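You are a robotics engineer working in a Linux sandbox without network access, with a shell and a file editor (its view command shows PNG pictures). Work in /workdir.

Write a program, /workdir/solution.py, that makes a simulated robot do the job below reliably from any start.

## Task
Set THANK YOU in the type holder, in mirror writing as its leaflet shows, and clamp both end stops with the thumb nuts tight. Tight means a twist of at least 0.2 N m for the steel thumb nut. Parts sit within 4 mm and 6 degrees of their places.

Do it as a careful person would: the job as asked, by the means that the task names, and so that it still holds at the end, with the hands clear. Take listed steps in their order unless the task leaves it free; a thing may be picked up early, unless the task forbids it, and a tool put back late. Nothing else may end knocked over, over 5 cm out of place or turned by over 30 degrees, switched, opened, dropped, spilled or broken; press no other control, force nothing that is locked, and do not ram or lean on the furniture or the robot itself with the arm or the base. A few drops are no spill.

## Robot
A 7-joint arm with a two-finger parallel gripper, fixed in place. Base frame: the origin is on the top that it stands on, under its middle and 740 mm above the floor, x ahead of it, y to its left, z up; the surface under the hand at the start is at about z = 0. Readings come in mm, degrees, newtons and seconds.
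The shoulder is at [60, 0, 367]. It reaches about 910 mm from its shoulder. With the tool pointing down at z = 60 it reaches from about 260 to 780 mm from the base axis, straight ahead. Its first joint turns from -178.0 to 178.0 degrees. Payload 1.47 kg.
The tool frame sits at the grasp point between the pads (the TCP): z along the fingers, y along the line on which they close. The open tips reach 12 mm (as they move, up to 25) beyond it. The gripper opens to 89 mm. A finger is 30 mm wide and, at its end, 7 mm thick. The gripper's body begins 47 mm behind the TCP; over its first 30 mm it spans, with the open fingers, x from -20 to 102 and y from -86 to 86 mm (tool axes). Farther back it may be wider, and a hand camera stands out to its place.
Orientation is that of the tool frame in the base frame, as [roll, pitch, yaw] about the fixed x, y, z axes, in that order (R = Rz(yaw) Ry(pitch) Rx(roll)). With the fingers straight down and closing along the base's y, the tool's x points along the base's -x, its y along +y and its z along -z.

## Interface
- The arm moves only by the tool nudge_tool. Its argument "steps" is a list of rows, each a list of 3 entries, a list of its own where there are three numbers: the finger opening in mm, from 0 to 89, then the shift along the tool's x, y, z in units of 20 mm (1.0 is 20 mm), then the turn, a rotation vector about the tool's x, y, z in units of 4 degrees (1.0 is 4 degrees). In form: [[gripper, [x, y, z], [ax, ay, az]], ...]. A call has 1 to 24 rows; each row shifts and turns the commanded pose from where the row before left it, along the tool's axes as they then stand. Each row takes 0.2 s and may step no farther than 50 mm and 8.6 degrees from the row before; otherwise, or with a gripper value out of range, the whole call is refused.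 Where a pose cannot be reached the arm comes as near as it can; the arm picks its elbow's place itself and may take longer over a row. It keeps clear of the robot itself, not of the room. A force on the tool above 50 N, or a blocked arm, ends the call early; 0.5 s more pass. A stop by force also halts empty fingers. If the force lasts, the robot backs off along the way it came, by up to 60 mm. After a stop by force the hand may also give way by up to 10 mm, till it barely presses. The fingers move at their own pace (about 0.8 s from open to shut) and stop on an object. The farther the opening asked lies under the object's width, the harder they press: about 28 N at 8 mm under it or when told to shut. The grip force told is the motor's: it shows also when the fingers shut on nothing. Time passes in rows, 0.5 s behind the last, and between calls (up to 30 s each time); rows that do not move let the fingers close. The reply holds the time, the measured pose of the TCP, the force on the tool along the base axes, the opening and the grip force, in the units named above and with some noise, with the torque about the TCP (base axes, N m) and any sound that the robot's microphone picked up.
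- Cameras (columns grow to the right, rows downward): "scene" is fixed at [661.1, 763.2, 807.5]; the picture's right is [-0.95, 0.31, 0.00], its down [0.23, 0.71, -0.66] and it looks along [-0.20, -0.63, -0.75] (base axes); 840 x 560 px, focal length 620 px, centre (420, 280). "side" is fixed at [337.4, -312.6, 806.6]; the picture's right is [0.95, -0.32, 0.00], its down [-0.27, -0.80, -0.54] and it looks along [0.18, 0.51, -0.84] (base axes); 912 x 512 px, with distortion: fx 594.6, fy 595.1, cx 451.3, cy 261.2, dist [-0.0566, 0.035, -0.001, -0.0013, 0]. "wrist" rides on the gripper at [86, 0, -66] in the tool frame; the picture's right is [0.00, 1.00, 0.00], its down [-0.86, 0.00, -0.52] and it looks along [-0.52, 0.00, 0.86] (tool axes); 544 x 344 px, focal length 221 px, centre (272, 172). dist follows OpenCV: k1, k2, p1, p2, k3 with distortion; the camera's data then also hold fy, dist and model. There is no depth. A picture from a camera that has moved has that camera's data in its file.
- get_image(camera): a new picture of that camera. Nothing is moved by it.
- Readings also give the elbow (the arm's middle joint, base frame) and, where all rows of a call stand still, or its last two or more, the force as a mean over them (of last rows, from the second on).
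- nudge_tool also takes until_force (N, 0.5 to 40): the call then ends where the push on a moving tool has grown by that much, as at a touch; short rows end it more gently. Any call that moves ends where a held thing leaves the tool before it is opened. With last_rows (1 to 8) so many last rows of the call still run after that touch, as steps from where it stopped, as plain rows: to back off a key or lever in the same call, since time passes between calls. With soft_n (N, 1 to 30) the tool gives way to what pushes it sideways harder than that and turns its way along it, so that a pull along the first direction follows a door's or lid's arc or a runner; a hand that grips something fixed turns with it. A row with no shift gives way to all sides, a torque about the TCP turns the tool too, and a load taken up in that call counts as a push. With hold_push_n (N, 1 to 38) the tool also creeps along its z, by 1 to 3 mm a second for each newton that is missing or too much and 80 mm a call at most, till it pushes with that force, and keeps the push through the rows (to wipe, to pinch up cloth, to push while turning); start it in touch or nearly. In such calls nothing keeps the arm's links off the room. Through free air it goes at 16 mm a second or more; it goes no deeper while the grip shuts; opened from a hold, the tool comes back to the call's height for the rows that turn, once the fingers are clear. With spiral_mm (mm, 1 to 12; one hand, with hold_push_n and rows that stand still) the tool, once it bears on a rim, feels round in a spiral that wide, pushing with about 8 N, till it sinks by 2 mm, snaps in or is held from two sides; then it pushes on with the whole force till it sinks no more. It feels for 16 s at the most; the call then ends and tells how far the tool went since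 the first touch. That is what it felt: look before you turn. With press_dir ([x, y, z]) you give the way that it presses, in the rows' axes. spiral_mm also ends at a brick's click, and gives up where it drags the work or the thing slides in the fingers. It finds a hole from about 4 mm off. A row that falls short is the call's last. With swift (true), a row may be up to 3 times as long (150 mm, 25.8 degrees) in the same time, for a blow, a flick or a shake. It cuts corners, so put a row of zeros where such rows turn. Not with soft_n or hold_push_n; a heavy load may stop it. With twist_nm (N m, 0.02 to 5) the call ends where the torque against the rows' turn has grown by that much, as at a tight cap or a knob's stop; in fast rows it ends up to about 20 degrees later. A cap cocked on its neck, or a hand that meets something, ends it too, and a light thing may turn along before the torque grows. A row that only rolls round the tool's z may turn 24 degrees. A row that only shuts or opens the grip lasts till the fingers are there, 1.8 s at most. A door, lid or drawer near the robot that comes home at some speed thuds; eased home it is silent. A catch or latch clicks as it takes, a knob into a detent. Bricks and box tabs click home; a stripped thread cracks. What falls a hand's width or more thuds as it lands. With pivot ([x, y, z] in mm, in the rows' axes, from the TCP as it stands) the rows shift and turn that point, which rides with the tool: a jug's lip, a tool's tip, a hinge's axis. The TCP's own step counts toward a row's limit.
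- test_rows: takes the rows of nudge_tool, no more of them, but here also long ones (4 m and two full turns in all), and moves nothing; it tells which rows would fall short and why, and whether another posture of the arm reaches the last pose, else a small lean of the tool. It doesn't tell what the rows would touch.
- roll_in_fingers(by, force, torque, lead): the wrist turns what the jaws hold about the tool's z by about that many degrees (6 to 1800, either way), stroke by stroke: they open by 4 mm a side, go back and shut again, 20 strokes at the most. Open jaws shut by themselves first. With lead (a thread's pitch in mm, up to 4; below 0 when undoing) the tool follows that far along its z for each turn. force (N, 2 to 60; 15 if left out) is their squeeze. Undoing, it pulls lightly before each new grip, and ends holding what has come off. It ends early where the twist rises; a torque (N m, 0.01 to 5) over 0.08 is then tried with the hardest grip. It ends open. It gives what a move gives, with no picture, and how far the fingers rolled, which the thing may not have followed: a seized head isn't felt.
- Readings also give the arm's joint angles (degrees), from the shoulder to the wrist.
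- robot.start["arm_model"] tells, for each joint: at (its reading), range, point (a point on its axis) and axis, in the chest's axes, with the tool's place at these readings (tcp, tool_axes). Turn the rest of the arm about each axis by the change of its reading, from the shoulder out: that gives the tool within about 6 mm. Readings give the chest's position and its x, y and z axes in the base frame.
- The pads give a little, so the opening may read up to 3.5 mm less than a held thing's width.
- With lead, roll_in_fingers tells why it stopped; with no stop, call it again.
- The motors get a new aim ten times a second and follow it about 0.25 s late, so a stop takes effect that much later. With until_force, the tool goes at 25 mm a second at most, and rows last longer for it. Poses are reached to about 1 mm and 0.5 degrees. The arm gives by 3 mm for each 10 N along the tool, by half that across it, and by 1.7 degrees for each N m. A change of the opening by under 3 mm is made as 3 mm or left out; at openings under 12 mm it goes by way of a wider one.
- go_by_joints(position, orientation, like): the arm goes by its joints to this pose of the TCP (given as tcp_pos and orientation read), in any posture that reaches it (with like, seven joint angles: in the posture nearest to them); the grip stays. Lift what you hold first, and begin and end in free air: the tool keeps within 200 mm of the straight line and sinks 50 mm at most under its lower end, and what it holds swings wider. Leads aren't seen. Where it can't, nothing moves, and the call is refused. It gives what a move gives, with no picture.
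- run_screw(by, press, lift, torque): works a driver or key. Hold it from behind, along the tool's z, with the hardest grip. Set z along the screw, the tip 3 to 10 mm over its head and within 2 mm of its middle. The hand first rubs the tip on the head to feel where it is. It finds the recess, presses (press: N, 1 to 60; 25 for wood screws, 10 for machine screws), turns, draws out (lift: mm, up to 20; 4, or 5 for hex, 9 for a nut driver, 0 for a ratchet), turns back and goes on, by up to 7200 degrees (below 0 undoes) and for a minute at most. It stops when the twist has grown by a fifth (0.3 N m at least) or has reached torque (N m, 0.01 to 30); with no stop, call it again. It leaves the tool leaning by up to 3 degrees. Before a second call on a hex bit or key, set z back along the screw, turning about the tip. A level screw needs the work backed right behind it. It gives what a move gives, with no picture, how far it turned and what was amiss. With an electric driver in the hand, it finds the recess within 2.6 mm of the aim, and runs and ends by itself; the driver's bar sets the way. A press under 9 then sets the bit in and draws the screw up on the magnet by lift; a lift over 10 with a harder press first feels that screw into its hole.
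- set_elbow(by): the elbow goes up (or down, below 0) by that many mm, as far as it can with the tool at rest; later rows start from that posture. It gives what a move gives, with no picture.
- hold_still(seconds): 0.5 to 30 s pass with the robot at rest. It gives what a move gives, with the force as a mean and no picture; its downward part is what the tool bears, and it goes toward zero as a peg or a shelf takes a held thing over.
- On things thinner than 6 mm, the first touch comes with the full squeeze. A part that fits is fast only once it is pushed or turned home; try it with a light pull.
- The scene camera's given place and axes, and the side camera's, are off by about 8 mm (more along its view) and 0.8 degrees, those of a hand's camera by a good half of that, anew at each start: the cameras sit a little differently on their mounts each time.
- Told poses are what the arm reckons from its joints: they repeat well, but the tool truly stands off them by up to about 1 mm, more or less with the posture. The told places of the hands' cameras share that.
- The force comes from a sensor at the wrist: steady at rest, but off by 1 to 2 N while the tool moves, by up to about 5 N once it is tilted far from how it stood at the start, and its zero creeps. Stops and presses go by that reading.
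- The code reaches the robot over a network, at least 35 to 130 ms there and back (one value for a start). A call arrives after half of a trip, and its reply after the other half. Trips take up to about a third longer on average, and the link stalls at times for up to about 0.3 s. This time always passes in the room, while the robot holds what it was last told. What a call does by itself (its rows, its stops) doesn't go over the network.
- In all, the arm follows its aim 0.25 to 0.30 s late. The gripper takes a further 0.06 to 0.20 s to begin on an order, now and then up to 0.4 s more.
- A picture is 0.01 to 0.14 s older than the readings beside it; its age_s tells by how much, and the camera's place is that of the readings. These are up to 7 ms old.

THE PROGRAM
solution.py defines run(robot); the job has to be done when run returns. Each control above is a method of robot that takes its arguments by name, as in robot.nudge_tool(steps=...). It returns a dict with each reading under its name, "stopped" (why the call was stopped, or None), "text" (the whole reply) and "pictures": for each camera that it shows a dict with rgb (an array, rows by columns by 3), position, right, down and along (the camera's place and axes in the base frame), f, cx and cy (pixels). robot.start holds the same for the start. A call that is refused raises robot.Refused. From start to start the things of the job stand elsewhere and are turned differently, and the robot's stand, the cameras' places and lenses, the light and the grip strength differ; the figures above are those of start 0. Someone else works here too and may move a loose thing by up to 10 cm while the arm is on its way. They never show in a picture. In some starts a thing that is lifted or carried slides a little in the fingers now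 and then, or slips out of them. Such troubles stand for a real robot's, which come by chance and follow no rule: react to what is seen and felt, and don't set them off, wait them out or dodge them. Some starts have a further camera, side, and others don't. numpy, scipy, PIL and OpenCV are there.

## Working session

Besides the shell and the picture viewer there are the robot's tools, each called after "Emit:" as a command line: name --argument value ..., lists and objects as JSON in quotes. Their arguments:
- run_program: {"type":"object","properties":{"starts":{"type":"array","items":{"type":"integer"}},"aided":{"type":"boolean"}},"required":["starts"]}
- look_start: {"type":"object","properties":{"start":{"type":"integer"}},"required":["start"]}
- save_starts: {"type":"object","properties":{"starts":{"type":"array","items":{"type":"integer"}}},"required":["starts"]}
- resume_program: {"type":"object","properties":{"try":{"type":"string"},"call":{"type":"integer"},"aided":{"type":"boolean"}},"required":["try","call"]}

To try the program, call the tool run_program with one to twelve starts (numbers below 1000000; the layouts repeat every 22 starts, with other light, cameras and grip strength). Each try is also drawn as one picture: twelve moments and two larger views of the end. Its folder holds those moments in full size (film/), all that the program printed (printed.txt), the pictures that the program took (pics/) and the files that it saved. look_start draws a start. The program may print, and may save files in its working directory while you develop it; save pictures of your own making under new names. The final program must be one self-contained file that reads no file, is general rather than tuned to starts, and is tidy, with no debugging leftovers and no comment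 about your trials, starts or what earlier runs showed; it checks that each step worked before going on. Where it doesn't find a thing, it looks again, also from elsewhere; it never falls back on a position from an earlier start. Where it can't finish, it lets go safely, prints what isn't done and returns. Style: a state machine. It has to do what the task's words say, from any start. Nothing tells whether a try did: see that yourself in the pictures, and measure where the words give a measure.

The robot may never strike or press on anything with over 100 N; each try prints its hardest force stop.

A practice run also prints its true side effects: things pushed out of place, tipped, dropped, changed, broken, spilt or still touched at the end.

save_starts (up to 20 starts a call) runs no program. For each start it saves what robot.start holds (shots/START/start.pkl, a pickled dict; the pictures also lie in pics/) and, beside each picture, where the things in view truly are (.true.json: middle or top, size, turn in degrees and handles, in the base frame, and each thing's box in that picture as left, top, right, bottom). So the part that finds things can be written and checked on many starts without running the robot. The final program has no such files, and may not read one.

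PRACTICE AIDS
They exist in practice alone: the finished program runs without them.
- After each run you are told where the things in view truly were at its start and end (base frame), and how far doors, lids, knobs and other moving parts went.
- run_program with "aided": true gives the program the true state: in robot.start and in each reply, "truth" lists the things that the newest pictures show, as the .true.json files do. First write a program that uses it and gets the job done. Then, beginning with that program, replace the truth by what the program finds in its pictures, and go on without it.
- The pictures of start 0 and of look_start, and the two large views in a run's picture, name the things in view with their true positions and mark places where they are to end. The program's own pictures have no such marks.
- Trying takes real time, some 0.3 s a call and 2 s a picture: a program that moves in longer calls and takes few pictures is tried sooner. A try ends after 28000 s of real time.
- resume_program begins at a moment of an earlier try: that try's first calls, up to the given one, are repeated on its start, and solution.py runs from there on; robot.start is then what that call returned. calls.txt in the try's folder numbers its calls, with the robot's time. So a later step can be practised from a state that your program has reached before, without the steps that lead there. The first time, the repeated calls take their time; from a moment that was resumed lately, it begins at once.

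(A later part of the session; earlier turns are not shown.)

```bash
cd /workdir; cat dev/src/65_room.py dev/src/70_plans.py
```

```text
# ---------------------------------------------------------------- what is known of the table

GOOD_FIT = dict.fromkeys(GLYPHS, 0.42) | dict(space=0.36, stop=0.6, nut=0.6)
FAIR_FIT = 0.8


class Room:
    def __init__(self):
        self.leaflet = None
        self.holder = None
        self.things = []
        self.built = []
        self.heights = np.zeros((MAP_CELLS, MAP_CELLS), np.float32)

    def todo(self):
        return list(jobs())[len(self.built):]

    def strike(self, thing):
        self.things = [other for other in self.things if other is not thing]

    def enter(self, name, pose):
        """Lists a part, in place of what was thought to be there and of where it was thought to be."""
        self.things = [thing for thing in self.things if gap(thing.pose, pose) > (13 if thing.name else 25)
                       and not (thing.name == name and name in GLYPHS)] + [Thing(name, pose)]

    def fixed(self):
        """(name, pose) of the holder's pieces and of what has been set in it."""
        return [] if self.holder is None else [(name, self.holder @ at) for name, at in HOLDER_PIECES + self.built]

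    def loose(self):
        return [(thing.name, thing.pose) for thing in self.things if thing.name]

    def solids(self, but=None):
        """(name, pose) of all that is known in detail, except for the part that stands at the pose `but`."""
        return [(name, pose) for name, pose in self.fixed() + self.loose()
                if but is None or name not in PARTS or norm((pose - but)[:3, 3]) > 6]

    def obstacles(self, solids=None):
        """What the hand must not touch; of the known solids all, or those given."""
        length, width = LEAFLET_SIZE
        blocks = [block(self.leaflet @ LEAFLET_FACE @ shift(length / 2, 0, -15), (length, width, 30), 10),
                  block(self.leaflet @ shift(700, 0, 500), (1000, 4000, 2000), 5)]
        blocks += [block(flat(*thing.pose[:2, 3]), (0, 0, 10), 20) for thing in self.things if thing.name is None]
        blocks += [block(pose, SIZES[name], 2) for name, pose in (self.solids() if solids is None else solids)]
        return Obstacles(blocks, self.heights)

    def map_clutter(self, views):
        """Bounds the height of all large things without a model: there is nothing where bare table shows through."""
        axis = (np.arange(MAP_CELLS) - MAP_CELLS // 2) * MAP_CELL
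        cells = grid(axis, axis, (0,))
        heights = np.full(len(cells), 280, np.float32)
        for level in (200, 150, 110, 80, 55, 30, 0):
            heights[sum(view.sample(view.table, cells + level * Z) for view in views) > 0] = level
        known = ((self.holder, (170, 70)), (self.leaflet @ shift(50, 0, 0), (100, 240)), (shift(0, 40, 0), (190, 225)))
        for pose, half in known:
            heights[(abs(apply(inverse(pose), cells)[:, :2]) < half).all(1)] = 0
        self.heights = cv2.morphologyEx(heights.reshape(MAP_CELLS, -1), cv2.MORPH_OPEN, np.ones((7, 7)))

    def measure(self, view, name, pose):
        """The misfit and the pose of a part that should stand about at `pose`."""
        pixels = view.mask(apply(pose, body(name)), 5)
        if (pixels & view.usable).sum() < 200:
            return np.inf, pose
        return settle([Patch(view, pixels, self.solids(but=pose))], name, pose)

    def shows(self, views, name, place):
        """True if one of the pictures shows the part in this place in the holder."""
        dbg('  likeness', name, np.array([likeness(view, name, self.holder @ place) for view in views]))  #D
        return any(likeness(view, name, self.holder @ place) > (0.68 if name in GLYPHS else 0.45) for view in views)

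    def forget_gone(self, view):
        """Strikes off the things in whose place the picture shows bare table."""
        probes = grid((-3, 3), (-3, 3), (0, 5))
        self.things = [thing for thing in self.things if not view.sample(view.table, thing.pose[:3, 3] + probes).all()]

    def notice(self, view):
        """Brings the list of upright loose things up to date with a picture."""
        self.forget_gone(view)
        holder = view.covered(self.fixed(), 3)
        for blob, spot in blobs(view, ~view.table & ~holder):
            halo = grown(blob, 2)
            if (norm(spot[:2] - SHOULDER) > 900 or self.heights[map_cells(spot[None])] > 0
                    or (halo & ~view.usable).any() or halo[[0, -1]].any() or halo[:, [0, -1]].any()):
                continue
            there = [thing for thing in self.things if view.sample(halo, thing.pose[:3, 3])]
            distance = norm(spot - view.place)
            plain = distance < 250 and view.place[2] > 0.62 * distance
            if plain and not any(thing.name for thing in there) and self.read(view, blob, there):
                continue
            if not there and (view.brass[blob].mean() > 0.5 or not (halo & holder).any()):
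                self.things.append(Thing(None, shift(spot)))

    def read(self, view, blob, there):
        """Lists the part that a blob shows, in place of what was thought to be there; False if it isn't plain."""
        readings = recognise(Patch(view, grown(blob, 4), self.solids()))
        score, pose, name = readings[0]
        rival = min(entry[0] for entry in readings if entry[2] != name)
        dbg('    read', name, pose, score, rival)  #D
        if score > GOOD_FIT[name] or rival < 1.15 * score:
            return False
        self.things = [thing for thing in self.things if thing not in there]
        self.enter(name, pose)
        return True

    def strays(self, view, name):
        """The pixels of lumps that nothing known accounts for, and whose colour suits the part."""
        solids = self.solids()
        parts = view.covered([solid for solid in solids if solid[0] in PARTS], 3)
        line = view.covered([solid for solid in solids if solid[0] in (*GLYPHS, "space")], -2)
        odd = np.where(view.covered(self.fixed(), 2), view.brass | view.black, ~view.table) & ~parts
        odd |= line & (view.grey if name == "nut" else view.black & ~grown(view.brass, 4))
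        found = np.zeros_like(odd)
        for blob, _ in blobs(view, odd):
            if (view.brass[blob].mean() > 0.2) == (name not in ("stop", "nut")):
                found |= blob
        return found

    def find_strays(self, views, name, near, reach):
        """Points within reach at which the pictures show a stray part, the surest first."""
        across = np.arange(-reach, reach, 2 + reach / 100)
        points = grid(across + near[0], across + near[1], (7, 12, 18, 25, 32, 40, 50))
        points = points[self.heights[map_cells(points)] == 0]
        votes, found = np.zeros(len(points)), []
        for view in views:
            blur = 6 * view.focal / view.place[2]
            votes += view.sample(cv2.GaussianBlur(self.strays(view, name).astype(np.float32), (0, 0), blur), points)
        while len(found) < 3 and (votes > 0.55).any():
            found.append(points[votes.argmax()])
            dbg('  stray', found[-1], votes.max())  #D
            votes[norm(points - found[-1], axis=1) < 55] = 0
        return found

    def examine(self, views, name, spot):
        """The misfit and the pose of a part that lies near a point, any way up."""
        radius = norm(SIZES[name]) / 2 + 4
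        ball = spot + radius * Rotation.create_group("I").apply((0.36, 0.48, 0.8))
        masks = [(view, view.mask(ball)) for view in views]
        patches = [Patch(view, mask, self.solids()) for view, mask in masks if (mask & view.usable).sum() > 300]
        return locate(patches, name, spot) if patches else (np.inf, None)
# ---------------------------------------------------------------- grasps and places

APPROACH = 50
TIP = finger_reach(21)
TILTS = (0, 15, -15, 25, -25, 35, -35, 45, 55)
TWO_WAY = ("N", "O", "space")

# A way to take a part: the tool's pose in the part's frame, the opening and the joints for the approach,
# the hand's tilt at which the part stands level on the table again, and whether it can be set so.
Grasp = collections.namedtuple("Grasp", "tool opening joints lean direct")


def backed_off(pose, by):
    return pose @ shift(0, 0, -by)


def lifted(pose, by):
    return shift(0, 0, by) @ pose


def approach(pose):
    return [backed_off(pose, by) for by in (APPROACH, 25, 12, 0)]


def setting_grasps(name):
    """Tool poses, in the part's frame, with which it can be set into the holder."""
    width, _, height = SIZES[name]
    if name == "nut":
        return [shift(0, 0, 3 + TIP - height / 2) @ hand_down(heading) for heading in range(0, 360, 30)]
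    if name == "stop":
        return [shift(STOP_HOLE - 3, 0, 6.2 + TIP - height / 2) @ hand_down(heading) for heading in (0, 180)]
    # The fingers are wider than a type; they stand out only on the side where the line is still open.
    grasps = [shift(width / 2 - 16.5, 0, 10.2 + TIP - height / 2) @ hand_down(heading) for heading in (0, 180)]
    return grasps + [turn(Z, 180) @ grasp for grasp in grasps if name in TWO_WAY]


def hover_height(name, place):
    """How far above its place a part is clear of all that is in the holder."""
    return 50 - (place[2, 3] - SIZES[name][2] / 2)


def width_across(name, tool):
    return np.ptp(body(name) @ tool[:3, 1])


def on_table(name, tool, lean):
    """The pose of a part so held, standing on the table at the origin under a hand of this tilt."""
    pose = hand_down(0, lean) @ inverse(tool)
    return shift(-pose[:2, 3], -apply(pose, body(name))[:, 2].min()) @ pose


def release_tilt(lean):
    """The nearest tilt that the table leaves room for; the part tips the rest of the way by itself."""
    return np.clip(lean, min(TILTS), max(TILTS))


def hand_frames(thing):
    """(cost, tool pose at the part's middle in its frame) for all ways in which the fingers might close on it."""
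    nut = thing.name == "nut"
    axes = [apply(turn(Z, angle), X) for angle in range(0, 360, 15)] if nut else [X, -X, Y, -Y, Z, -Z]
    for axis, skew in itertools.product(axes, (0,) if nut else (0, 15, -15, 28, -28)):
        across = apply(turn(Z, skew), thing.pose[:3, :3] @ axis)
        if abs(across[2]) > 0.65:
            continue
        down = (across[2] * across - Z) / np.sqrt(1 - across[2] ** 2)
        frame = np.eye(4)
        frame[:3, :3] = thing.pose[:3, :3].T @ np.c_[np.cross(across, down), across, down]
        for tilt in TILTS:
            cost = abs(tilt) + 2 * abs(skew) + 100 * abs(across[2]) + max(width_across(thing.name, frame) - 30, 0)
            yield cost, frame @ turn(Y, tilt)


def leans(name, tool):
    """(cost, tilt of the hand) for each face on which a part so held can be put down."""
    for up in (Z, -Z) if name == "nut" else (X, -X, Y, -Y, Z, -Z):
        x, y, z = up @ tool[:3, :3]
        lean = np.degrees(np.arctan2(x, -z))
        short = abs(lean - release_tilt(lean))
        if abs(y) < 0.25 and short < 22:
            yield 400 * turns_to_right(name, hand_down(0, lean) @ inverse(tool)) + 0.3 * abs(lean) + 3 * short, lean


class Planner:
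    def __init__(self, arm, room):
        self.arm, self.room = arm, room

    def seats(self, name, place, tool, holder, obstacles):
        """(pose of the part, joints above it) for each way to set a part so held into its place."""
        spins = (180 * (name in TWO_WAY and tool[0, 3] > 0),)
        for spin in (-yaw_of(tool), 180 - yaw_of(tool)) if name == "nut" else spins:
            seat = place @ turn(Z, spin)
            hand = holder @ seat @ tool
            sweep = range(0, 360, 15) if name == "nut" else ()
            if all(obstacles.hand_clear(hand @ turn(Z, angle), 37) for angle in sweep):
                joints = self.arm.posture([lifted(hand, hover_height(name, place)), hand], obstacles, 32)
                if joints is not None:
                    yield seat, joints

    def workable(self, holder):
        """True if all the rest can be set with the holder standing so."""
        obstacles = self.room.obstacles([])
        return all(any(any(self.seats(name, place, tool, holder, obstacles)) for tool in setting_grasps(name)[:2])
                   for name, place in self.room.todo()[::-1])

    def reach_for(self, thing, tool, obstacles, lean, direct):
        """The grasp with this tool pose, if the hand can come in to it and shut."""
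        width, hand = width_across(thing.name, tool), thing.pose @ tool
        if obstacles.hand_clear(hand, width):
            for opening in (width + 16, width + 10, width + 6):
                joints = self.arm.posture(approach(hand), obstacles, opening)
                if joints is not None:
                    return Grasp(tool, opening, joints, lean, direct)
        return None

    def direct_grasps(self, thing, place):
        """Grasps that take the part straight into the holder, best first."""
        obstacles, found = self.room.obstacles(self.room.solids(but=thing.pose)), []
        for tool in setting_grasps(thing.name) if thing.standing() else ():
            grasp = self.reach_for(thing, tool, obstacles, 0, True)
            seat = grasp and next(self.seats(thing.name, place, tool, self.room.holder, self.room.obstacles([])), None)
            if seat:
                wrists = np.array([grasp.joints[6], seat[1][6]])
                cost = 0.3 * self.arm.effort(grasp.joints) + 4 * np.maximum(abs(wrists) - 120, 0).sum()
                # With the camera on a stop's outer side the holder's end is in the picture.
                found.append((cost - 5 * grasp.opening - 200 * (thing.name == "stop") * tool[0, 0], grasp))
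        return [grasp for _, grasp in sorted(found, key=lambda entry: entry[0])]

    def fetching_grasps(self, thing):
        """Any grasps, also with a leaning hand, that can bring the part to a better spot or right it; best first."""
        name, obstacles = thing.name, self.room.obstacles(self.room.solids(but=thing.pose))
        asides = (0, 4, -4, 9, -9) + (18, -18, 26, -26) * (name == "stop")
        options = [(cost + more + 2 * abs(aside), frame @ shift(aside, 0, 0), lean)
                   for cost, frame in hand_frames(thing) for more, lean in leans(name, frame) for aside in asides]
        for _, frame, lean in sorted(options, key=lambda entry: entry[0]):
            for depth in (8, 5.5, 3.5, 1.5, -0.5, -2.5):
                tool = frame @ shift(0, 0, depth - TIP)
                x, _, z = apply(inverse(tool), body(name, 7)).T
                if ((abs(x) < 15) & (z < TIP)).mean() < 0.2:
                    break
                fingers = hand_points(round(width_across(name, tool)))
                put_down = on_table(name, tool, release_tilt(lean)) @ tool
                if clear_of(apply(put_down, fingers), [TABLE]) and obstacles.clear(apply(thing.pose @ tool, fingers)):
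                    grasp = self.reach_for(thing, tool, obstacles, lean, False)
                    if grasp and grasp.joints[3] > 25 and abs(grasp.joints[6]) < 160:
                        yield grasp
                    break

    def free_spots(self, near, room_around):
        """Points of bare table that are well clear of everything, the nearest first."""
        obstacles = self.room.obstacles()
        spots = grid(np.arange(-200, 750, 25), np.arange(-650, 700, 25), (8,))
        out = norm(spots[:, :2] - SHOULDER, axis=1)
        spots = spots[(out > 280) & (out < 620)]
        around = grid(*[(-room_around, 0, room_around)] * 2, (0,))
        for spot in spots[np.argsort(norm(spots[:, :2] - near[:2, 3], axis=1))]:
            if obstacles.clear(spot[None], room_around, [PLATE]) and obstacles.clear(spot + around):
                yield spot

    def set_downs(self, name, grasp, place):
        """(pose of the hand, joints above it) to put the held part on the table where it can be taken better."""
        obstacles, heading = self.room.obstacles(), yaw_of(self.arm.pose)
        level, released = (on_table(name, grasp.tool, lean) for lean in (grasp.lean, release_tilt(grasp.lean)))
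        upright = turns_to_right(name, level) == 0
        spots = itertools.chain(*(itertools.islice(self.free_spots(self.arm.pose, room), 0, 120, 3) for room in (55, 38)))
        for spot in spots:
            for spin in (0, 30, -30, 60, -60, 90, -90, 135, -135, 180):
                there = flat(*spot[:2], heading + spin)
                hand = there @ released @ grasp.tool
                joints = self.arm.posture([lifted(hand, 35), *approach(hand)[::-1]], obstacles, self.arm.width + 10)
                if joints is not None and abs(joints[6]) < 150 and (
                        not upright or self.direct_grasps(Thing(name, there @ level), place)):
                    yield lifted(hand, 35), joints
                    break

    def pulls(self):
        """Ways to draw the holder by its walls to where it can be worked on: (tool pose, its end, joints); least first."""
        holder, obstacles = self.room.holder, self.room.obstacles(self.room.loose())
        footprint = grid(np.linspace(-1, 1, 23) * HOLDER_SIZE[0] / 2, np.linspace(-1, 1, 6) * HOLDER_SIZE[1] / 2, (9,))
        changes = grid(np.arange(-80, 81, 8), np.arange(-80, 81, 8), np.arange(-25, 26, 5))
        # The fingers can turn the holder only while it slides.
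        changes = changes[norm(changes[:, :2], axis=1) > np.maximum(3 * abs(changes[:, 2]), 10)]
        grips = [shift(x, 0, 15) @ hand_down(heading, tilt) @ shift(0, 0, -TIP + abs(tilt) / -4)
                 for tilt in (0, 15, -15) for x in (0, 30, -30, 58, -58) for heading in (0, 180)]
        for change in sorted(changes, key=lambda change: norm(change * (1, 1, 1.5))):
            stages = [holder @ flat(*change * share) for share in (0.5, 1)]
            sways = (shift(x, y, 0) @ stages[1] for x, y in ((0, 0), (4, 4), (4, -4), (-4, 4), (-4, -4)))
            if all(obstacles.clear(apply(stage, footprint), 2) for stage in stages) and all(map(self.workable, sways)):
                for grip in grips:
                    joints = self.arm.posture(approach(holder @ grip) + [stages[1] @ grip], obstacles, 46)
                    if joints is not None and abs(joints[6]) < 140:
                        yield holder @ grip, stages[1] @ grip, joints
                        break
```

```bash
cd /workdir; cat dev/src/80_job.py
```

```text
# ---------------------------------------------------------------- the job

ATTEMPTS = 14
AROUND = range(0, 360, 30)
STROKE = 216


class Job:
    """The state machine: each state is a method that returns the next one."""

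    def __init__(self, robot):
        self.arm, self.room = Arm(robot), Room()
        self.planner = Planner(self.arm, self.room)
        self.setbacks = 0
        self.overviews = []
        self.thing = None       # the part that is being fetched or sought
        self.leads = []         # points at which it may lie
        self.grasp = None
        self.as_gripped = None  # a picture of it in the fingers, and its pixels
        self.seat = None        # its pose to be in the holder's frame

    def run(self):
        state = self.survey
        while state is not None:
            dbg(state.__name__, self.thing and self.thing.name, self.arm.pose)  #D
            globals().get('STATE', [0])[0] = f"{state.__name__} {self.thing and self.thing.name}"  #D
            try:
                state = state()
            except Slipped:
                state = self.lost
            except (Stuck, self.arm.robot.Refused) as reason:
                state = self.give_up(reason)

    # ------------------------------------------------------------ helpers

    def setback(self, reason, state):
        """Counts something that didn't work, and goes on with the state that mends it."""
        dbg('!', len(self.room.built), reason)  #D
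        self.setbacks += 1
        if self.setbacks > ATTEMPTS:
            raise Stuck(reason)
        return state

    def place(self):
        return next(place for name, place in self.room.todo() if name == self.thing.name)

    def go(self, options):
        """Goes to the first of these (pose, joints) that there is a way to."""
        obstacles = self.room.obstacles()
        if not obstacles.hand_clear(self.arm.pose, self.arm.width):
            self.arm.slide(backed_off(self.arm.aim, 40))
        return any(self.arm.travel(pose, joints, obstacles) for pose, joints in itertools.islice(options, 6))

    def views_of(self, target, distance, *sides):
        """A picture of a point from each of these ranges of headings that the hand can get to."""
        obstacles, views = self.room.obstacles(), []
        for headings in sides:
            if any(self.go(self.arm.viewpoints(target, distance + more, obstacles, headings)) for more in (0, 35, 70)):
                views.append(self.arm.look())
        return views

    def views_round(self, target, distance, count):
        first = yaw_of(self.arm.pose) + 25 * self.setbacks
        return self.views_of(target, distance, *(first + 360 * i / count + np.array([0, 25, -25, 50, -50])
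                                                 for i in range(count)))

    def sweep(self):
        """Pictures of the whole work place from high up; each sweep is taken from other places."""
        ahead = apply(self.room.leaflet, 96 * X)[:2] - SHOULDER
        bearings = np.degrees(np.arctan2(ahead[1], ahead[0])) + np.linspace(-62, 62, 5)
        radius = (420, 480, 360)[self.setbacks % 3]
        views = []
        for index in sorted(range(5), reverse=self.arm.joints[0] > bearings[2]):
            poses = [shift(SHOULDER, 0) @ turn(Z, np.clip(bearings[index], -limit, limit)) @ shift(radius, 0, 330)
                     @ hand_down(-90 if index > 2 else 90, 18) for limit in (112, 100, 88)]
            postures = [(pose, self.arm.posture([pose], self.room.obstacles(), self.arm.width)) for pose in poses]
            if self.go(entry for entry in postures if entry[1] is not None):
                views.append(self.arm.look())
        return views

    def measure_holder(self):
        """Finds the holder anew after it has moved."""
        before = self.room.holder
        views = self.views_round(before[:3, 3], 300, 3)
        holder = find_holder(views, self.room.leaflet)[0] if views else before
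        found = False
        for view in views + self.views_of(holder[:3, 3], 200, yaw_of(holder) + np.array([60, 90, 120, 240, 270, 300])):
            fitted = fit_holder(view, holder, (16, 8, 3))
            if fitted is not None:
                holder, found = fitted, True
        if found:
            self.room.holder = holder @ turn(Z, 180 * (holder[:3, 0] @ before[:3, 0] < 0))
        dbg('  holder anew', found, self.room.holder)  #D

    def tool_at(self, x=0.0, y=0.0, z=0.0):
        """The tool's pose for the held part standing so far off its place, along the axes of that place."""
        place = self.place()
        return self.room.holder @ place @ shift(x, y, z) @ inverse(place) @ self.seat @ self.grasp.tool

    def off_place(self):
        """How far the held part is from its place, along the axes of that place."""
        return (inverse(self.room.holder @ self.place()) @ self.arm.pose @ inverse(self.grasp.tool))[:3, 3]

    def lower(self, seated):
        """Lowers the held part, feeling past what it catches on; True if it comes within `seated` of its place."""
        for _ in range(4):
            self.arm.slide(lifted(self.arm.aim, -self.off_place()[2] - 2), 1.2, until_force=4)
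            dbg('  down', self.off_place(), self.arm.force)  #D
            if self.off_place()[2] < seated:
                return True
            self.arm.feel_in()
            dbg('! felt', self.thing.name, self.off_place(), self.arm.stopped)  #D
        return False

    def let_go(self):
        self.arm.load = None
        self.arm.grip(self.arm.width + 10)
        self.arm.slide(backed_off(self.arm.aim, APPROACH))

    # ------------------------------------------------------------ getting to know the table

    def survey(self):
        self.arm.slide(lifted(self.arm.aim, max(0, 330 - self.arm.pose[2, 3])), 40)
        self.arm.grip(37)
        scene = View(self.arm.robot.get_image(camera="scene")["pictures"]["scene"])
        self.room.holder = None
        self.room.leaflet, score = find_leaflet([scene])
        dbg('  leaflet', self.room.leaflet, score)  #D
        if score < 0.5:
            self.arm.slide(turn(Z, -20 * np.sign(self.arm.pose[1, 3])) @ self.arm.aim)
            return self.setback("the leaflet was not found", self.survey)
        self.overviews = self.sweep()
        holder, score = find_holder(self.overviews, self.room.leaflet) if self.overviews else (None, 0)
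        dbg('  holder', holder, score, len(self.overviews))  #D
        if score < 0.4:
            return self.setback("the holder was not found", self.survey)
        self.room.holder = holder
        return self.calibrate

    def calibrate(self):
        """Measures the holder, and with it how the hand's camera sits."""
        holder, views = self.room.holder, []
        for x, y, heading, distance in ((70, 0, 90, 230), (0, 60, 0, 200), (-70, 0, 270, 230), (0, -60, 180, 200)):
            headings = yaw_of(holder) + heading + np.array([0, 25, -25])
            views += self.views_of(apply(holder, (x, y, 12)), distance + 15 * self.setbacks, headings)
        mount, holder, error = calibrate(views, holder) if len(views) > 2 else (None, None, np.inf)
        dbg('  calibrated', mount, holder, error, len(views))  #D
        if error > 0.8:
            return self.setback("the holder could not be measured", self.survey)
        self.arm.mount, self.room.holder = mount, holder
        for view in self.overviews:
            view.remount(mount)
        self.room.leaflet = find_leaflet(self.overviews, self.room.leaflet)[0]
        self.room.map_clutter(self.overviews + views)
        for view in self.overviews + views:
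            self.room.notice(view)
        dbg('  leaflet', self.room.leaflet, 'things', len(self.room.things))  #D
        return self.inspect

    def inspect(self):
        """Looks from close by at the next thing that isn't known yet."""
        unknown = [thing for thing in self.room.things if thing.name is None and thing.looks < 3]
        if not unknown:
            dbg('  things', *[f"{t.name}{t.pose[:2, 3].round().astype(int).tolist()}" for t in self.room.things])  #D
            return self.choose
        thing = min(unknown, key=lambda thing: gap(thing.pose, self.arm.pose))
        headings = yaw_of(self.arm.pose) + np.arange(90, 271, 30) if thing.looks else AROUND
        thing.looks += 1
        dbg('  look at', thing.pose, thing.looks)  #D
        for view in self.views_of(thing.pose[:3, 3], 190 - 20 * thing.looks, headings):
            self.room.notice(view)
        return self.inspect

    def make_room(self):
        """Draws the holder a little way, to where the hand can work on all of it."""
        self.arm.grip(46)
        for start, end, joints in itertools.islice(self.planner.pulls(), 4):
            if self.go([(backed_off(start, APPROACH), joints)]):
                break
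        else:
            raise Stuck("the holder stands where the hand cannot work on it")
        dbg('  pull', start, end)  #D
        if self.arm.slide(start, 4, until_force=8):
            self.arm.grip(0)
            self.arm.slide(end, 2)
            for _ in range(2):
                self.arm.slide(shift((end - self.arm.pose)[:2, 3], 0) @ self.arm.aim, 2)
            dbg('  pulled', self.arm.width, self.arm.pose, self.arm.force)  #D
            self.arm.slide(self.arm.pose, 2)
            self.arm.grip(46)
        self.arm.slide(backed_off(self.arm.aim, APPROACH))
        self.arm.grip(37)
        self.measure_holder()
        return self.setback("the holder stands in the way of the hand", self.choose)

    # ------------------------------------------------------------ finding a part again

    def lost(self):
        self.arm.grip(37)
        self.arm.slide(backed_off(self.arm.aim, 30))
        self.thing.pose = self.arm.pose @ inverse(self.grasp.tool)
        return self.setback(f"the {self.thing.name} slipped out of the fingers", self.search)

    def search(self):
        """Looks for a part round where it last was, and then all over the table."""
        name, near = self.thing.name, self.thing.pose[:3, 3] * (1, 1, 0)
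        self.room.strike(self.thing)
        views = self.views_round(near, 280, 2)
        self.leads = self.room.find_strays(views, name, near, 180)
        if not self.leads or self.thing.looks:
            views += self.sweep()
            self.leads = self.room.find_strays(views, name, near, 800)
        self.overviews = views
        return self.examine

    def examine(self):
        """Looks from all sides at the next lead, to see if it is the part and how it lies."""
        name = self.thing.name
        if not self.leads:
            for view in self.overviews:
                self.room.notice(view)
            return self.setback(f"the {name} was not found", self.inspect)
        spot = self.leads.pop(0)
        views = self.views_round(spot, 140, 3)
        spot = (self.room.find_strays(views, name, spot, 40) + [spot])[0]
        score, pose = self.room.examine(views, name, spot)
        dbg('! examined', name, pose, 0 if pose is None else pose[2, :3], score, len(views))  #D
        if score > FAIR_FIT:
            return self.examine
        self.room.enter(name, pose)
        return self.choose

    # ------------------------------------------------------------ fetching a part

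    def choose(self):
        if not self.room.todo():
            return self.finish
        if not self.planner.workable(self.room.holder):
            return self.make_room
        name = self.room.todo()[0][0]
        known = [thing for thing in self.room.things if thing.name == name]
        if not known:
            self.thing = Thing(name, self.room.holder)
            self.thing.looks = 1
            return self.search
        self.thing = min(known, key=lambda thing: (thing.standing(), gap(thing.pose, self.arm.pose)))
        return self.approach

    def approach(self):
        """Brings the open hand before the part, and measures where that is now."""
        thing = self.thing
        grasps = self.planner.direct_grasps(thing, self.place()) or self.planner.fetching_grasps(thing)
        for self.grasp in itertools.islice(grasps, 4):
            if abs(self.grasp.opening - self.arm.opening) > 1:
                self.arm.grip(self.grasp.opening)
            if self.go([(backed_off(thing.pose @ self.grasp.tool, APPROACH), self.grasp.joints)]):
                break
        else:
            return self.setback(f"the {thing.name} cannot be reached", self.search)
        view, before = self.arm.look(), thing.pose
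        score, pose = self.room.measure(view, thing.name, before)
        dbg('  measured', score, inverse(before) @ pose, self.grasp.direct, self.grasp.opening, self.grasp.lean)  #D
        if score > (GOOD_FIT[thing.name] if thing.standing() else FAIR_FIT):
            return self.setback(f"the {thing.name} is no longer where it was seen", self.search)
        thing.pose = pose
        if gap(before, pose) > 3 or norm(turn_between(before, pose)) > 6:
            return self.setback(f"the {thing.name} has moved", self.approach)
        return self.take

    def take(self):
        """Grips the part, measures how it sits in the fingers, and lifts it."""
        name, hand = self.thing.name, self.thing.pose @ self.grasp.tool
        self.arm.slide(backed_off(hand, 30))
        if not self.arm.slide(hand, 4, until_force=6):
            self.arm.slide(backed_off(hand, APPROACH))
            return self.setback(f"the fingers met something beside the {name}", self.search)
        self.arm.grip(0)
        view, tool = self.arm.look(), self.grasp.tool @ shift(0, 0, (inverse(hand) @ self.arm.pose)[2, 3])
        held = self.arm.pose @ inverse(tool)
        patch = Patch(view, view.mask(apply(held, body(name)), 4), self.room.solids(but=self.thing.pose))
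        score, pose = fit([patch], name, lambda v: self.arm.pose @ shift(v[0], v[1], 0) @ inverse(tool), 2)
        thinner = width_across(name, tool) - self.arm.width
        dbg('  gripped', thinner, score, (inverse(self.arm.pose) @ pose)[:3, 3] - inverse(tool)[:3, 3])  #D
        if self.arm.width < 10 or self.grasp.direct and (abs(thinner) > 3.5 or gap(held, pose) > 2.5 or score > FAIR_FIT):
            self.arm.grip(self.grasp.opening)
            self.arm.slide(backed_off(hand, APPROACH))
            return self.setback(f"the {name} does not sit right in the fingers", self.approach)
        self.grasp = self.grasp._replace(tool=inverse(pose) @ self.arm.pose if self.grasp.direct else tool)
        self.as_gripped = view, view.mask(apply(pose, body(name)), 1)
        self.room.strike(self.thing)
        self.arm.load = apply(inverse(tool), body(name))
        self.arm.slide(lifted(hand, 45), 12)
        return self.carry if self.grasp.direct else self.setback(f"the {name} lies awkwardly", self.set_down)

    def set_down(self):
        """Puts the held part on a free spot, from where it can be taken with a better grasp."""
        if not self.go(self.planner.set_downs(self.thing.name, self.grasp, self.place())):
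            raise Stuck(f"there is no free spot for the {self.thing.name}")
        self.arm.slide(lifted(self.arm.aim, -40), 2, until_force=3)
        self.thing.pose = self.arm.pose @ inverse(self.grasp.tool)
        dbg('  put', self.thing.pose, self.thing.pose[2, :3])  #D
        self.let_go()
        self.leads = [self.thing.pose[:3, 3]]
        return self.examine

    # ------------------------------------------------------------ setting it

    def carry(self):
        """Brings the part above its place, and checks both."""
        name, place = self.thing.name, self.place()
        seats = self.planner.seats(name, place, self.grasp.tool, self.room.holder, self.room.obstacles([]))
        for self.seat, joints in sorted(seats, key=lambda seat: abs(seat[1][6])):
            if self.go([(self.tool_at(z=hover_height(name, place)), joints)]):
                break
        else:
            return self.setback(f"there is no way to the place of the {name}", self.set_down)
        view = self.arm.look()
        if has_slid(*self.as_gripped, view):
            return self.setback(f"the {name} has slid in the fingers", self.set_down)
        view.usable &= ~view.mask(apply(self.arm.pose, self.arm.load), 4)
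        holder = fit_holder(view, self.room.holder)
        dbg('  holder', None if holder is None else inverse(self.room.holder) @ holder)  #D
        if holder is None or gap(holder, self.room.holder) > 3:
            self.measure_holder()
            return self.setback("the holder is not where it was", self.carry)
        self.room.holder = holder
        return {"stop": self.insert_stop, "nut": self.insert_nut}.get(name, self.insert_type)

    def withdraw(self):
        """Takes a part that doesn't go in out again, to grip it anew."""
        self.arm.slide(lifted(self.arm.aim, hover_height(self.thing.name, self.place()) - self.off_place()[2]), 5)
        return self.setback(f"the {self.thing.name} does not go into its place", self.set_down)

    def insert_type(self):
        """Lowers a type into the channel a little short of the line, then slides it up to its neighbour."""
        self.arm.slide(self.tool_at(x=-4, z=30))
        self.arm.slide(self.tool_at(x=-4, z=14), 6)
        if not self.lower(3):
            return self.withdraw
        _, y, z = self.off_place()
        self.arm.slide(self.tool_at(0.3, y, z + 0.3), 1)
        dbg('  slid', self.off_place(), self.arm.force)  #D
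        self.let_go()
        return self.check

    def insert_stop(self):
        """Brings a stop up to the end of the line, then lowers it over its stud."""
        self.arm.slide(self.tool_at(x=3, z=38))
        self.arm.slide(self.tool_at(x=3, z=28), 4)
        self.arm.slide(self.tool_at(z=28), 1.5)
        if not self.lower(2):
            return self.withdraw
        self.let_go()
        return self.check

    def insert_nut(self):
        self.arm.slide(self.tool_at(z=15), 4)
        if not self.lower(8):
            return self.withdraw
        self.arm.load = None
        return self.run_down

    def regrip_nut(self):
        """Opens, turns the hand back and shuts on the nut again."""
        self.arm.grip(36)
        self.arm.roll(-self.arm.joints[6] - STROKE / 2)
        self.arm.aim = self.arm.pose
        self.arm.slide(shift(self.tool_at(z=1.5)[:3, 3]) @ hand_down(yaw_of(self.arm.pose)), 5)
        zero = self.arm.twist  #D
        self.arm.grip(0)
        self.base = self.arm.twist - zero  #D

    def run_down(self):
        """Turns the nut down its thread, stroke by stroke, until it bears on the stop."""
        for _ in range(18):
            self.regrip_nut()
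            if not self.arm.roll(STROKE, sink=0.1, twist_nm=0.12):
                dbg('  strokes', _ + 1)  #D
                return self.tighten
        self.let_go()
        return self.setback("a nut does not take its thread", self.search)

    def tighten(self):
        """Twists the nut slowly until the wrist has twice felt well over 0.2 N m, then feels how high it stands."""
        felt = 0
        for twist in (0.38, 0.38, 0.32, 0.32, 0.28, 0.28, 0.25, 0.25):
            if felt < 2:
                self.regrip_nut()
                start = self.arm.joints[6]  #D
                felt += not self.arm.roll(48, 4, twist_nm=twist) and "torque" in self.arm.stopped
                dbg('  proof', twist, felt, self.arm.joints[6] - start, self.base)  #D
        self.arm.grip(36)
        self.arm.slide(lifted(self.arm.aim, 16))
        self.arm.grip(13)
        self.arm.slide(lifted(self.arm.aim, -10), 1.2, until_force=3)
        height = self.arm.pose[2, 3] - finger_reach(13) - self.place()[2, 3] - SIZES["nut"][2] / 2
        dbg('  height', height)  #D
        self.arm.slide(lifted(self.arm.aim, 8))
        if not felt or height > 3:
            return self.setback("a nut does not come tight", self.run_down)
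        self.arm.grip(37)
        self.arm.slide(lifted(self.arm.aim, 35))
        return self.check

    # ------------------------------------------------------------ checking

    def check(self):
        """Makes sure from a picture that the part sits in its place."""
        name = self.thing.name
        self.thing.pose = self.room.holder @ self.place()
        if not self.room.shows([self.arm.look()], name, self.place()):
            return self.setback(f"the {name} is not seen in its place", self.search)
        self.room.built.append((name, self.place()))
        self.setbacks = 0
        return self.review if name == "U" or not self.room.todo() else self.choose

    def review(self):
        """Looks over all that is set; what is out of place is to be done again, with all that came after it."""
        sides = (yaw_of(self.room.holder) + side + np.array([0, 25, -25]) for side in (90, 270))
        views = self.views_of(apply(self.room.holder, 40 * Z), 170, *sides)
        dbg('  review', len(views))  #D
        wrong = [index for index, part in enumerate(self.room.built) if not self.room.shows(views, *part)]
        if not views or not wrong:
            return self.choose
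        raise Stuck(f"the {self.room.built[wrong[0]][0]} has left its place")

    def finish(self):
        print("THANK YOU is set and both end stops are clamped.")

    def give_up(self, reason):
        """Puts down what the hand holds, draws it clear and tells what is left."""
        dbg('! GIVE UP', reason)  #D
        with contextlib.suppress(Stuck, Slipped, self.arm.robot.Refused):
            if self.arm.load is not None:
                self.go(self.planner.set_downs(self.thing.name, self.grasp, self.place()))
                self.arm.slide(lifted(self.arm.aim, -self.arm.pose[2, 3]), 3, until_force=3)
            self.let_go()
        print(f"Not done: {', '.join(name for name, _ in self.room.todo())}; {reason}.")


def run(robot):
    Job(robot).run()
```

```bash
cd /workdir; cat dev/x_tap.py dev/x_drop.py dev/build.py dev/ut.py dev/t15.py dev/t17.py dev/m2.py dev/sm.py; ls runs | tail -30
```

```text
import pickle,traceback,time
LOG=[]; SEEN=set()
class Tap:
    def __init__(s,r): s.r=r; s.start=r.start; s.Refused=r.Refused; s.last=r.start; s.n=0; s.job=None
    def __getattr__(s,n):
        def f(**k):
            s.n+=1
            try: r=getattr(s.r,n)(**k)
            except s.r.Refused as e: dbg('  REFUSED',n,str(e)[:150]); raise
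            if n=='get_image':
                p=dict(r['pictures'][k['camera']]); p['png']=cv2.imencode('.png',p.pop('rgb'))[1]
                LOG.append(dict(pic=p,truth=r.get('truth'),tag=STATE[0],cam=k['camera'],mount=s.job.arm.mount.copy(),holder=s.job.room.holder,grasp=s.job.grasp and s.job.grasp.tool,things=[(t.name,t.pose) for t in s.job.room.things],built=len(s.job.room.built),leaflet=s.job.room.leaflet,
                    st={a:b for a,b in s.last.items() if a not in('pictures','truth','arm_model')}))
                dbg('  pic',len(LOG)-1,'call',s.n)
            elif 'tcp_pos' in r:
                s.last=r
                if r['stopped']: dbg('  stopped',n,r['stopped'][:62],r['tcp_pos'],r['wrist_force'])
                if 'hear' in r['text'] or 'sound' in r['text']: dbg('  SOUND',[l for l in r['text'].split('\n') if 'hear' in l or 'sound' in l])
            return r
        return f
STATE=['']
def run(robot):
    tap=Tap(robot); job=tap.job=Job(tap)
    try: job.run()
    except Exception: traceback.print_exc(); dbg(traceback.format_exc())
    dbg('END clock',tap.last['clock'],'calls',tap.n,'pics',len(LOG),'cpu',time.process_time())
    pickle.dump(LOG,open('log.pkl','wb')); open('dbg.txt','w').write('\n'.join(DBG)+'\n')
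    print('\n'.join(l[:160] for l in DBG if l.startswith('!')or l.startswith('END'))[-300:])
DROP=dict(p=0.45,most=1)
_get=Tap.__getattr__
def _getattr(s,n):
    f=_get(s,n)
    if n!='go_by_joints': return f
    def g(**k):
        job=s.job; arm=job.arm
        if 'rng' not in s.__dict__: s.rng=np.random.default_rng(int(abs(s.start['tcp_pos'][0])*10)+DROP.get('seed',0)); s.drops=collections.Counter()
        rng=s.rng; key=len(job.room.built)
        if arm.load is None or not STATE[0].startswith('carry') or s.drops[key]>=DROP['most'] or rng.random()>DROP['p']: return f(**k)
        s.drops[key]+=1; share=min(1,rng.uniform(0.1,1.5)); goal=np.array(k['like'])
        if share<1:
            j=arm.joints+share*(goal-arm.joints); p=arm.kinematics.forward(j)[0]
            k=dict(position=p[:3,3].tolist(),orientation=Rotation.from_matrix(p[:3,:3]).as_euler('xyz',degrees=True).tolist(),like=j.tolist())
        r=f(**k); nud=_get(s,'nudge_tool'); w=r['gripper_width']
        tilt=(rng.normal(size=3)*(0.6,0.6,0.8)).clip(-1.2,1.2); v=np.r_[rng.normal(size=2)*0.2,-0.05]
        nud(steps=[[0,[0,0,-0.1],tilt.tolist()]]*3+[[w+14,v.tolist(),[0,0,0]]]*3+[[w+14,[0,0,0],(-tilt).tolist()]]*3)
        dbg('! DROP',job.thing.name,share,np.array(r['tcp_pos']))
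        return nud(steps=[[0,[0,0,0],[0,0,0]]])
    return g
Tap.__getattr__=_getattr
import glob,sys,re
def build(extra=(),out='/workdir/dev/sol.py',debug=True):
    s=''.join(open(f).read().rstrip('\n')+'\n\n\n' for f in sorted(glob.glob('/workdir/dev/src/*.py')))
    s=s.rstrip('\n')+'\n'
    if not debug: s=''.join(l for l in s.splitlines(True) if not l.rstrip().endswith('#D'))
    for e in extra: s+='\n\n'+open('/workdir/dev/'+e).read()
    open(out,'w').write(s)
if __name__=='__main__':
    build(['x_dbg.py'])
    if len(sys.argv)>1:
        ex=[e for e in sys.argv[1:] if e!='-']
        build((['x_dbg.py'] if ex else [])+ex,'/workdir/solution.py',bool(ex))
import sys,pickle,time,glob; sys.path.insert(0,'/workdir/dev')
from sol import *
from mont import mont,load
np.set_printoptions(precision=2,suppress=True,linewidth=200)
def short(n):
    return n[7].upper() if n.startswith('letter') else 'stop' if 'stop' in n else 'nut' if 'nut' in n else 'space' if 'space' in n else 'holder' if 'holder' in n else None
def toolpose(d):
    p=shift(d['st']['tcp_pos']); p[:3,:3]=Rotation.from_euler('xyz',d['st']['orientation'],degrees=True).as_matrix(); return p
def mkview(d,mount=np.zeros(6)):
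    v=View(d['pic'],mount)
    if 'st' in d:
        for piece in hand_pieces(d['st']['gripper_width'])[:6]: v.usable&=~v.mask(apply(toolpose(d),piece),5 if mount.any() else 20)
    return v
def xyy(p): return np.r_[p[:2,3],yaw_of(p)]
# offline test of locate on logged examine triples
from ut import *
def cases(r):
    L=load(glob.glob('/workdir/runs/'+r.replace('_','_start'))[0]); i=0
    while i<len(L):
        if L[i]['tag'].startswith('examine'):
            j=i
            while j<len(L) and j<i+3 and L[j]['tag']==L[i]['tag']: j+=1
            yield i,L[i:j]; i=j
        else: i+=1
def mkroom(d):
    room=Room(); room.holder=d['holder']; room.leaflet=d['leaflet']; room.built=list(jobs())[:d['built']]; room.things=[Thing(*t) for t in d['things']]; return room
if __name__=='__main__':
  import sol
  for r in sys.argv[1:]:
    for i,ds in cases(r):
        name=ds[0]['tag'].split()[1]; room=mkroom(ds[0]); views=[mkview(d,d['mount']) for d in ds]
        aim=apply(toolpose(ds[0]),Arm.CAMERA+140*apply(turn(Y,-18),Z))
        ts=[t for d in ds for t in d['truth'] if short(t['name'])==name]
        t=min(ts,key=lambda t:norm(np.array(t['centre'])-aim)) if ts else None
        t0=time.time(); spot=(room.find_strays(views,name,aim,40)+[aim])[0]; t1=time.time()
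        score,pose=room.examine(views,name,spot)
        tilt=np.degrees(np.arccos(np.clip(pose[2,2],-1,1)))
        err=pose[:3,3]-t['centre'] if t else np.zeros(3)
        bad=t is None or norm(err)>2.5 or abs(tilt-t['tilt'])>8 and abs(180-tilt-t['tilt'])>8
        print(r,i,name,'score %.2f'%score,'spot',(spot-t['centre']).round() if t else None,'err',err.round(1),'tilt %.0f'%tilt,t and t['tilt'],'yaw %.0f'%yaw_of(pose),t and t['yaw'],'t %.1f %.1f'%(t1-t0,time.time()-t1),'BAD'*bool(bad),flush=True)
from t15 import *
R=collections.defaultdict(list); J=list(jobs())
for r in sys.argv[1:]:
    L=load(glob.glob('/workdir/runs/'+r.replace('_','_start'))[0])
    for i,d in enumerate(L):
        st=d['tag'].split()[0]
        if st not in('check','finish'): continue
        v=mkview(d,d['mount']); room=mkroom(d); n=d['built']
        def m(name,place):
            return likeness(v,name,room.holder@place),0,0
        kind=lambda name: name if len(name)>1 else 'L'
        if st=='finish':
            for name,place in J: R['final',kind(name)].append(m(name,place))
            continue
        name,place=J[n]; R['ok',kind(name)].append(m(name,place))
        if len(name)==1:
            if name not in 'HNO': R['upside','L'].append(m(name,place@turn(Z,180)))
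            R['wrong','L'].append(m('R',place))
        room.built=J[:n+1]
        if n<8: R['absent',kind(J[n+1][0])].append(m(*J[n+1]))
        if n in(9,10):
            k=min(J[11:],key=lambda e:gap(e[1],place)); R['absent','nut'].append(m(*k))
        if n==8: R['absent','stop'].append(m(*J[10]))
        if n>10: room.built=J[:n]; R['high','nut'].append(m(name,place@shift(0,0,-5)))
for k in sorted(R):
    a=np.array(R[k]); print(k,len(a),np.percentile(a[:,0],[0,10,50,90,100]))
# python3 dev/m2.py cols scale crop run:idx,idx ...
import sys; sys.path.insert(0,'/workdir/dev')
from mont import *
import glob
ims=[]; crop=eval(sys.argv[3])
for a in sys.argv[4:]:
    r,idx=a.split(':'); L=load(glob.glob('/workdir/runs/'+r.replace('_','_start'))[0])
    for i in eval('['+idx+']'):
        im=L[i]['pic']['rgb'][:,:,::-1].copy()
        if crop: im=im[crop[1]:crop[3],crop[0]:crop[2]].copy()
        sc=float(sys.argv[2]); im=cv2.resize(im,None,fx=sc,fy=sc,interpolation=cv2.INTER_CUBIC if sc>1 else cv2.INTER_AREA)
        cv2.putText(im,f"{r} {i} {L[i]['tag']}",(3,12),0,.4,(0,0,255),1); ims.append(im)
mont(ims,int(sys.argv[1]),'/workdir/dev/a.png')
# summary of the end state of runs from the logged truth
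from ut import *
for r in sys.argv[1:]:
  for folder in sorted(glob.glob('/workdir/runs/'+r+'*')):
    L=pickle.load(open(folder+'/log.pkl','rb')); last={}; nuts=[]
    d=L[-1]; T=d['truth'] or []
    h=[t for t in T if short(t['name'])=='holder']
    if not h: print(folder,'no holder'); continue
    H=d['holder']; out=[]; worst=0
    Ht=flat(*h[0]['centre'][:2],h[0]['yaw']); Ht=Ht@turn(Z,180*(Ht[:3,0]@H[:3,0]<0))
    for name,place in jobs():
        p=Ht@place; ts=[t for t in T if short(t['name'])==name]
        if not ts: out.append(name+':unseen'); continue
        t=min(ts,key=lambda t:norm(t['centre']-p[:3,3])); e=apply(inverse(p),t['centre']); y=wrap(t['yaw']-yaw_of(p),180 if name in TWO_WAY else 360)*(name!='nut')
        worst=max(worst,norm(e))
        if norm(e)>2.6 or abs(y)>4 or t['tilt']>4 and t['tilt']<176: out.append(f"{name}:{e.round(1)},{y:.0f},{t['tilt']}")
    print(folder.split('/')[-1],'worst %.1f'%worst,*out)
012_start7
013_start0
013_start15
013_start8
014_start0
015_start24
015_start26
015_start28
015_start29
015_start30
015_start31
016_start26
017_start26
018_start26
019_start26
020_start26
021_start29
022_start0
022_start26
023_start25
023_start27
023_start33
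023_start43
024_start25
024_start27
024_start43
025_start0
025_start1
025_start15
025_start7
```

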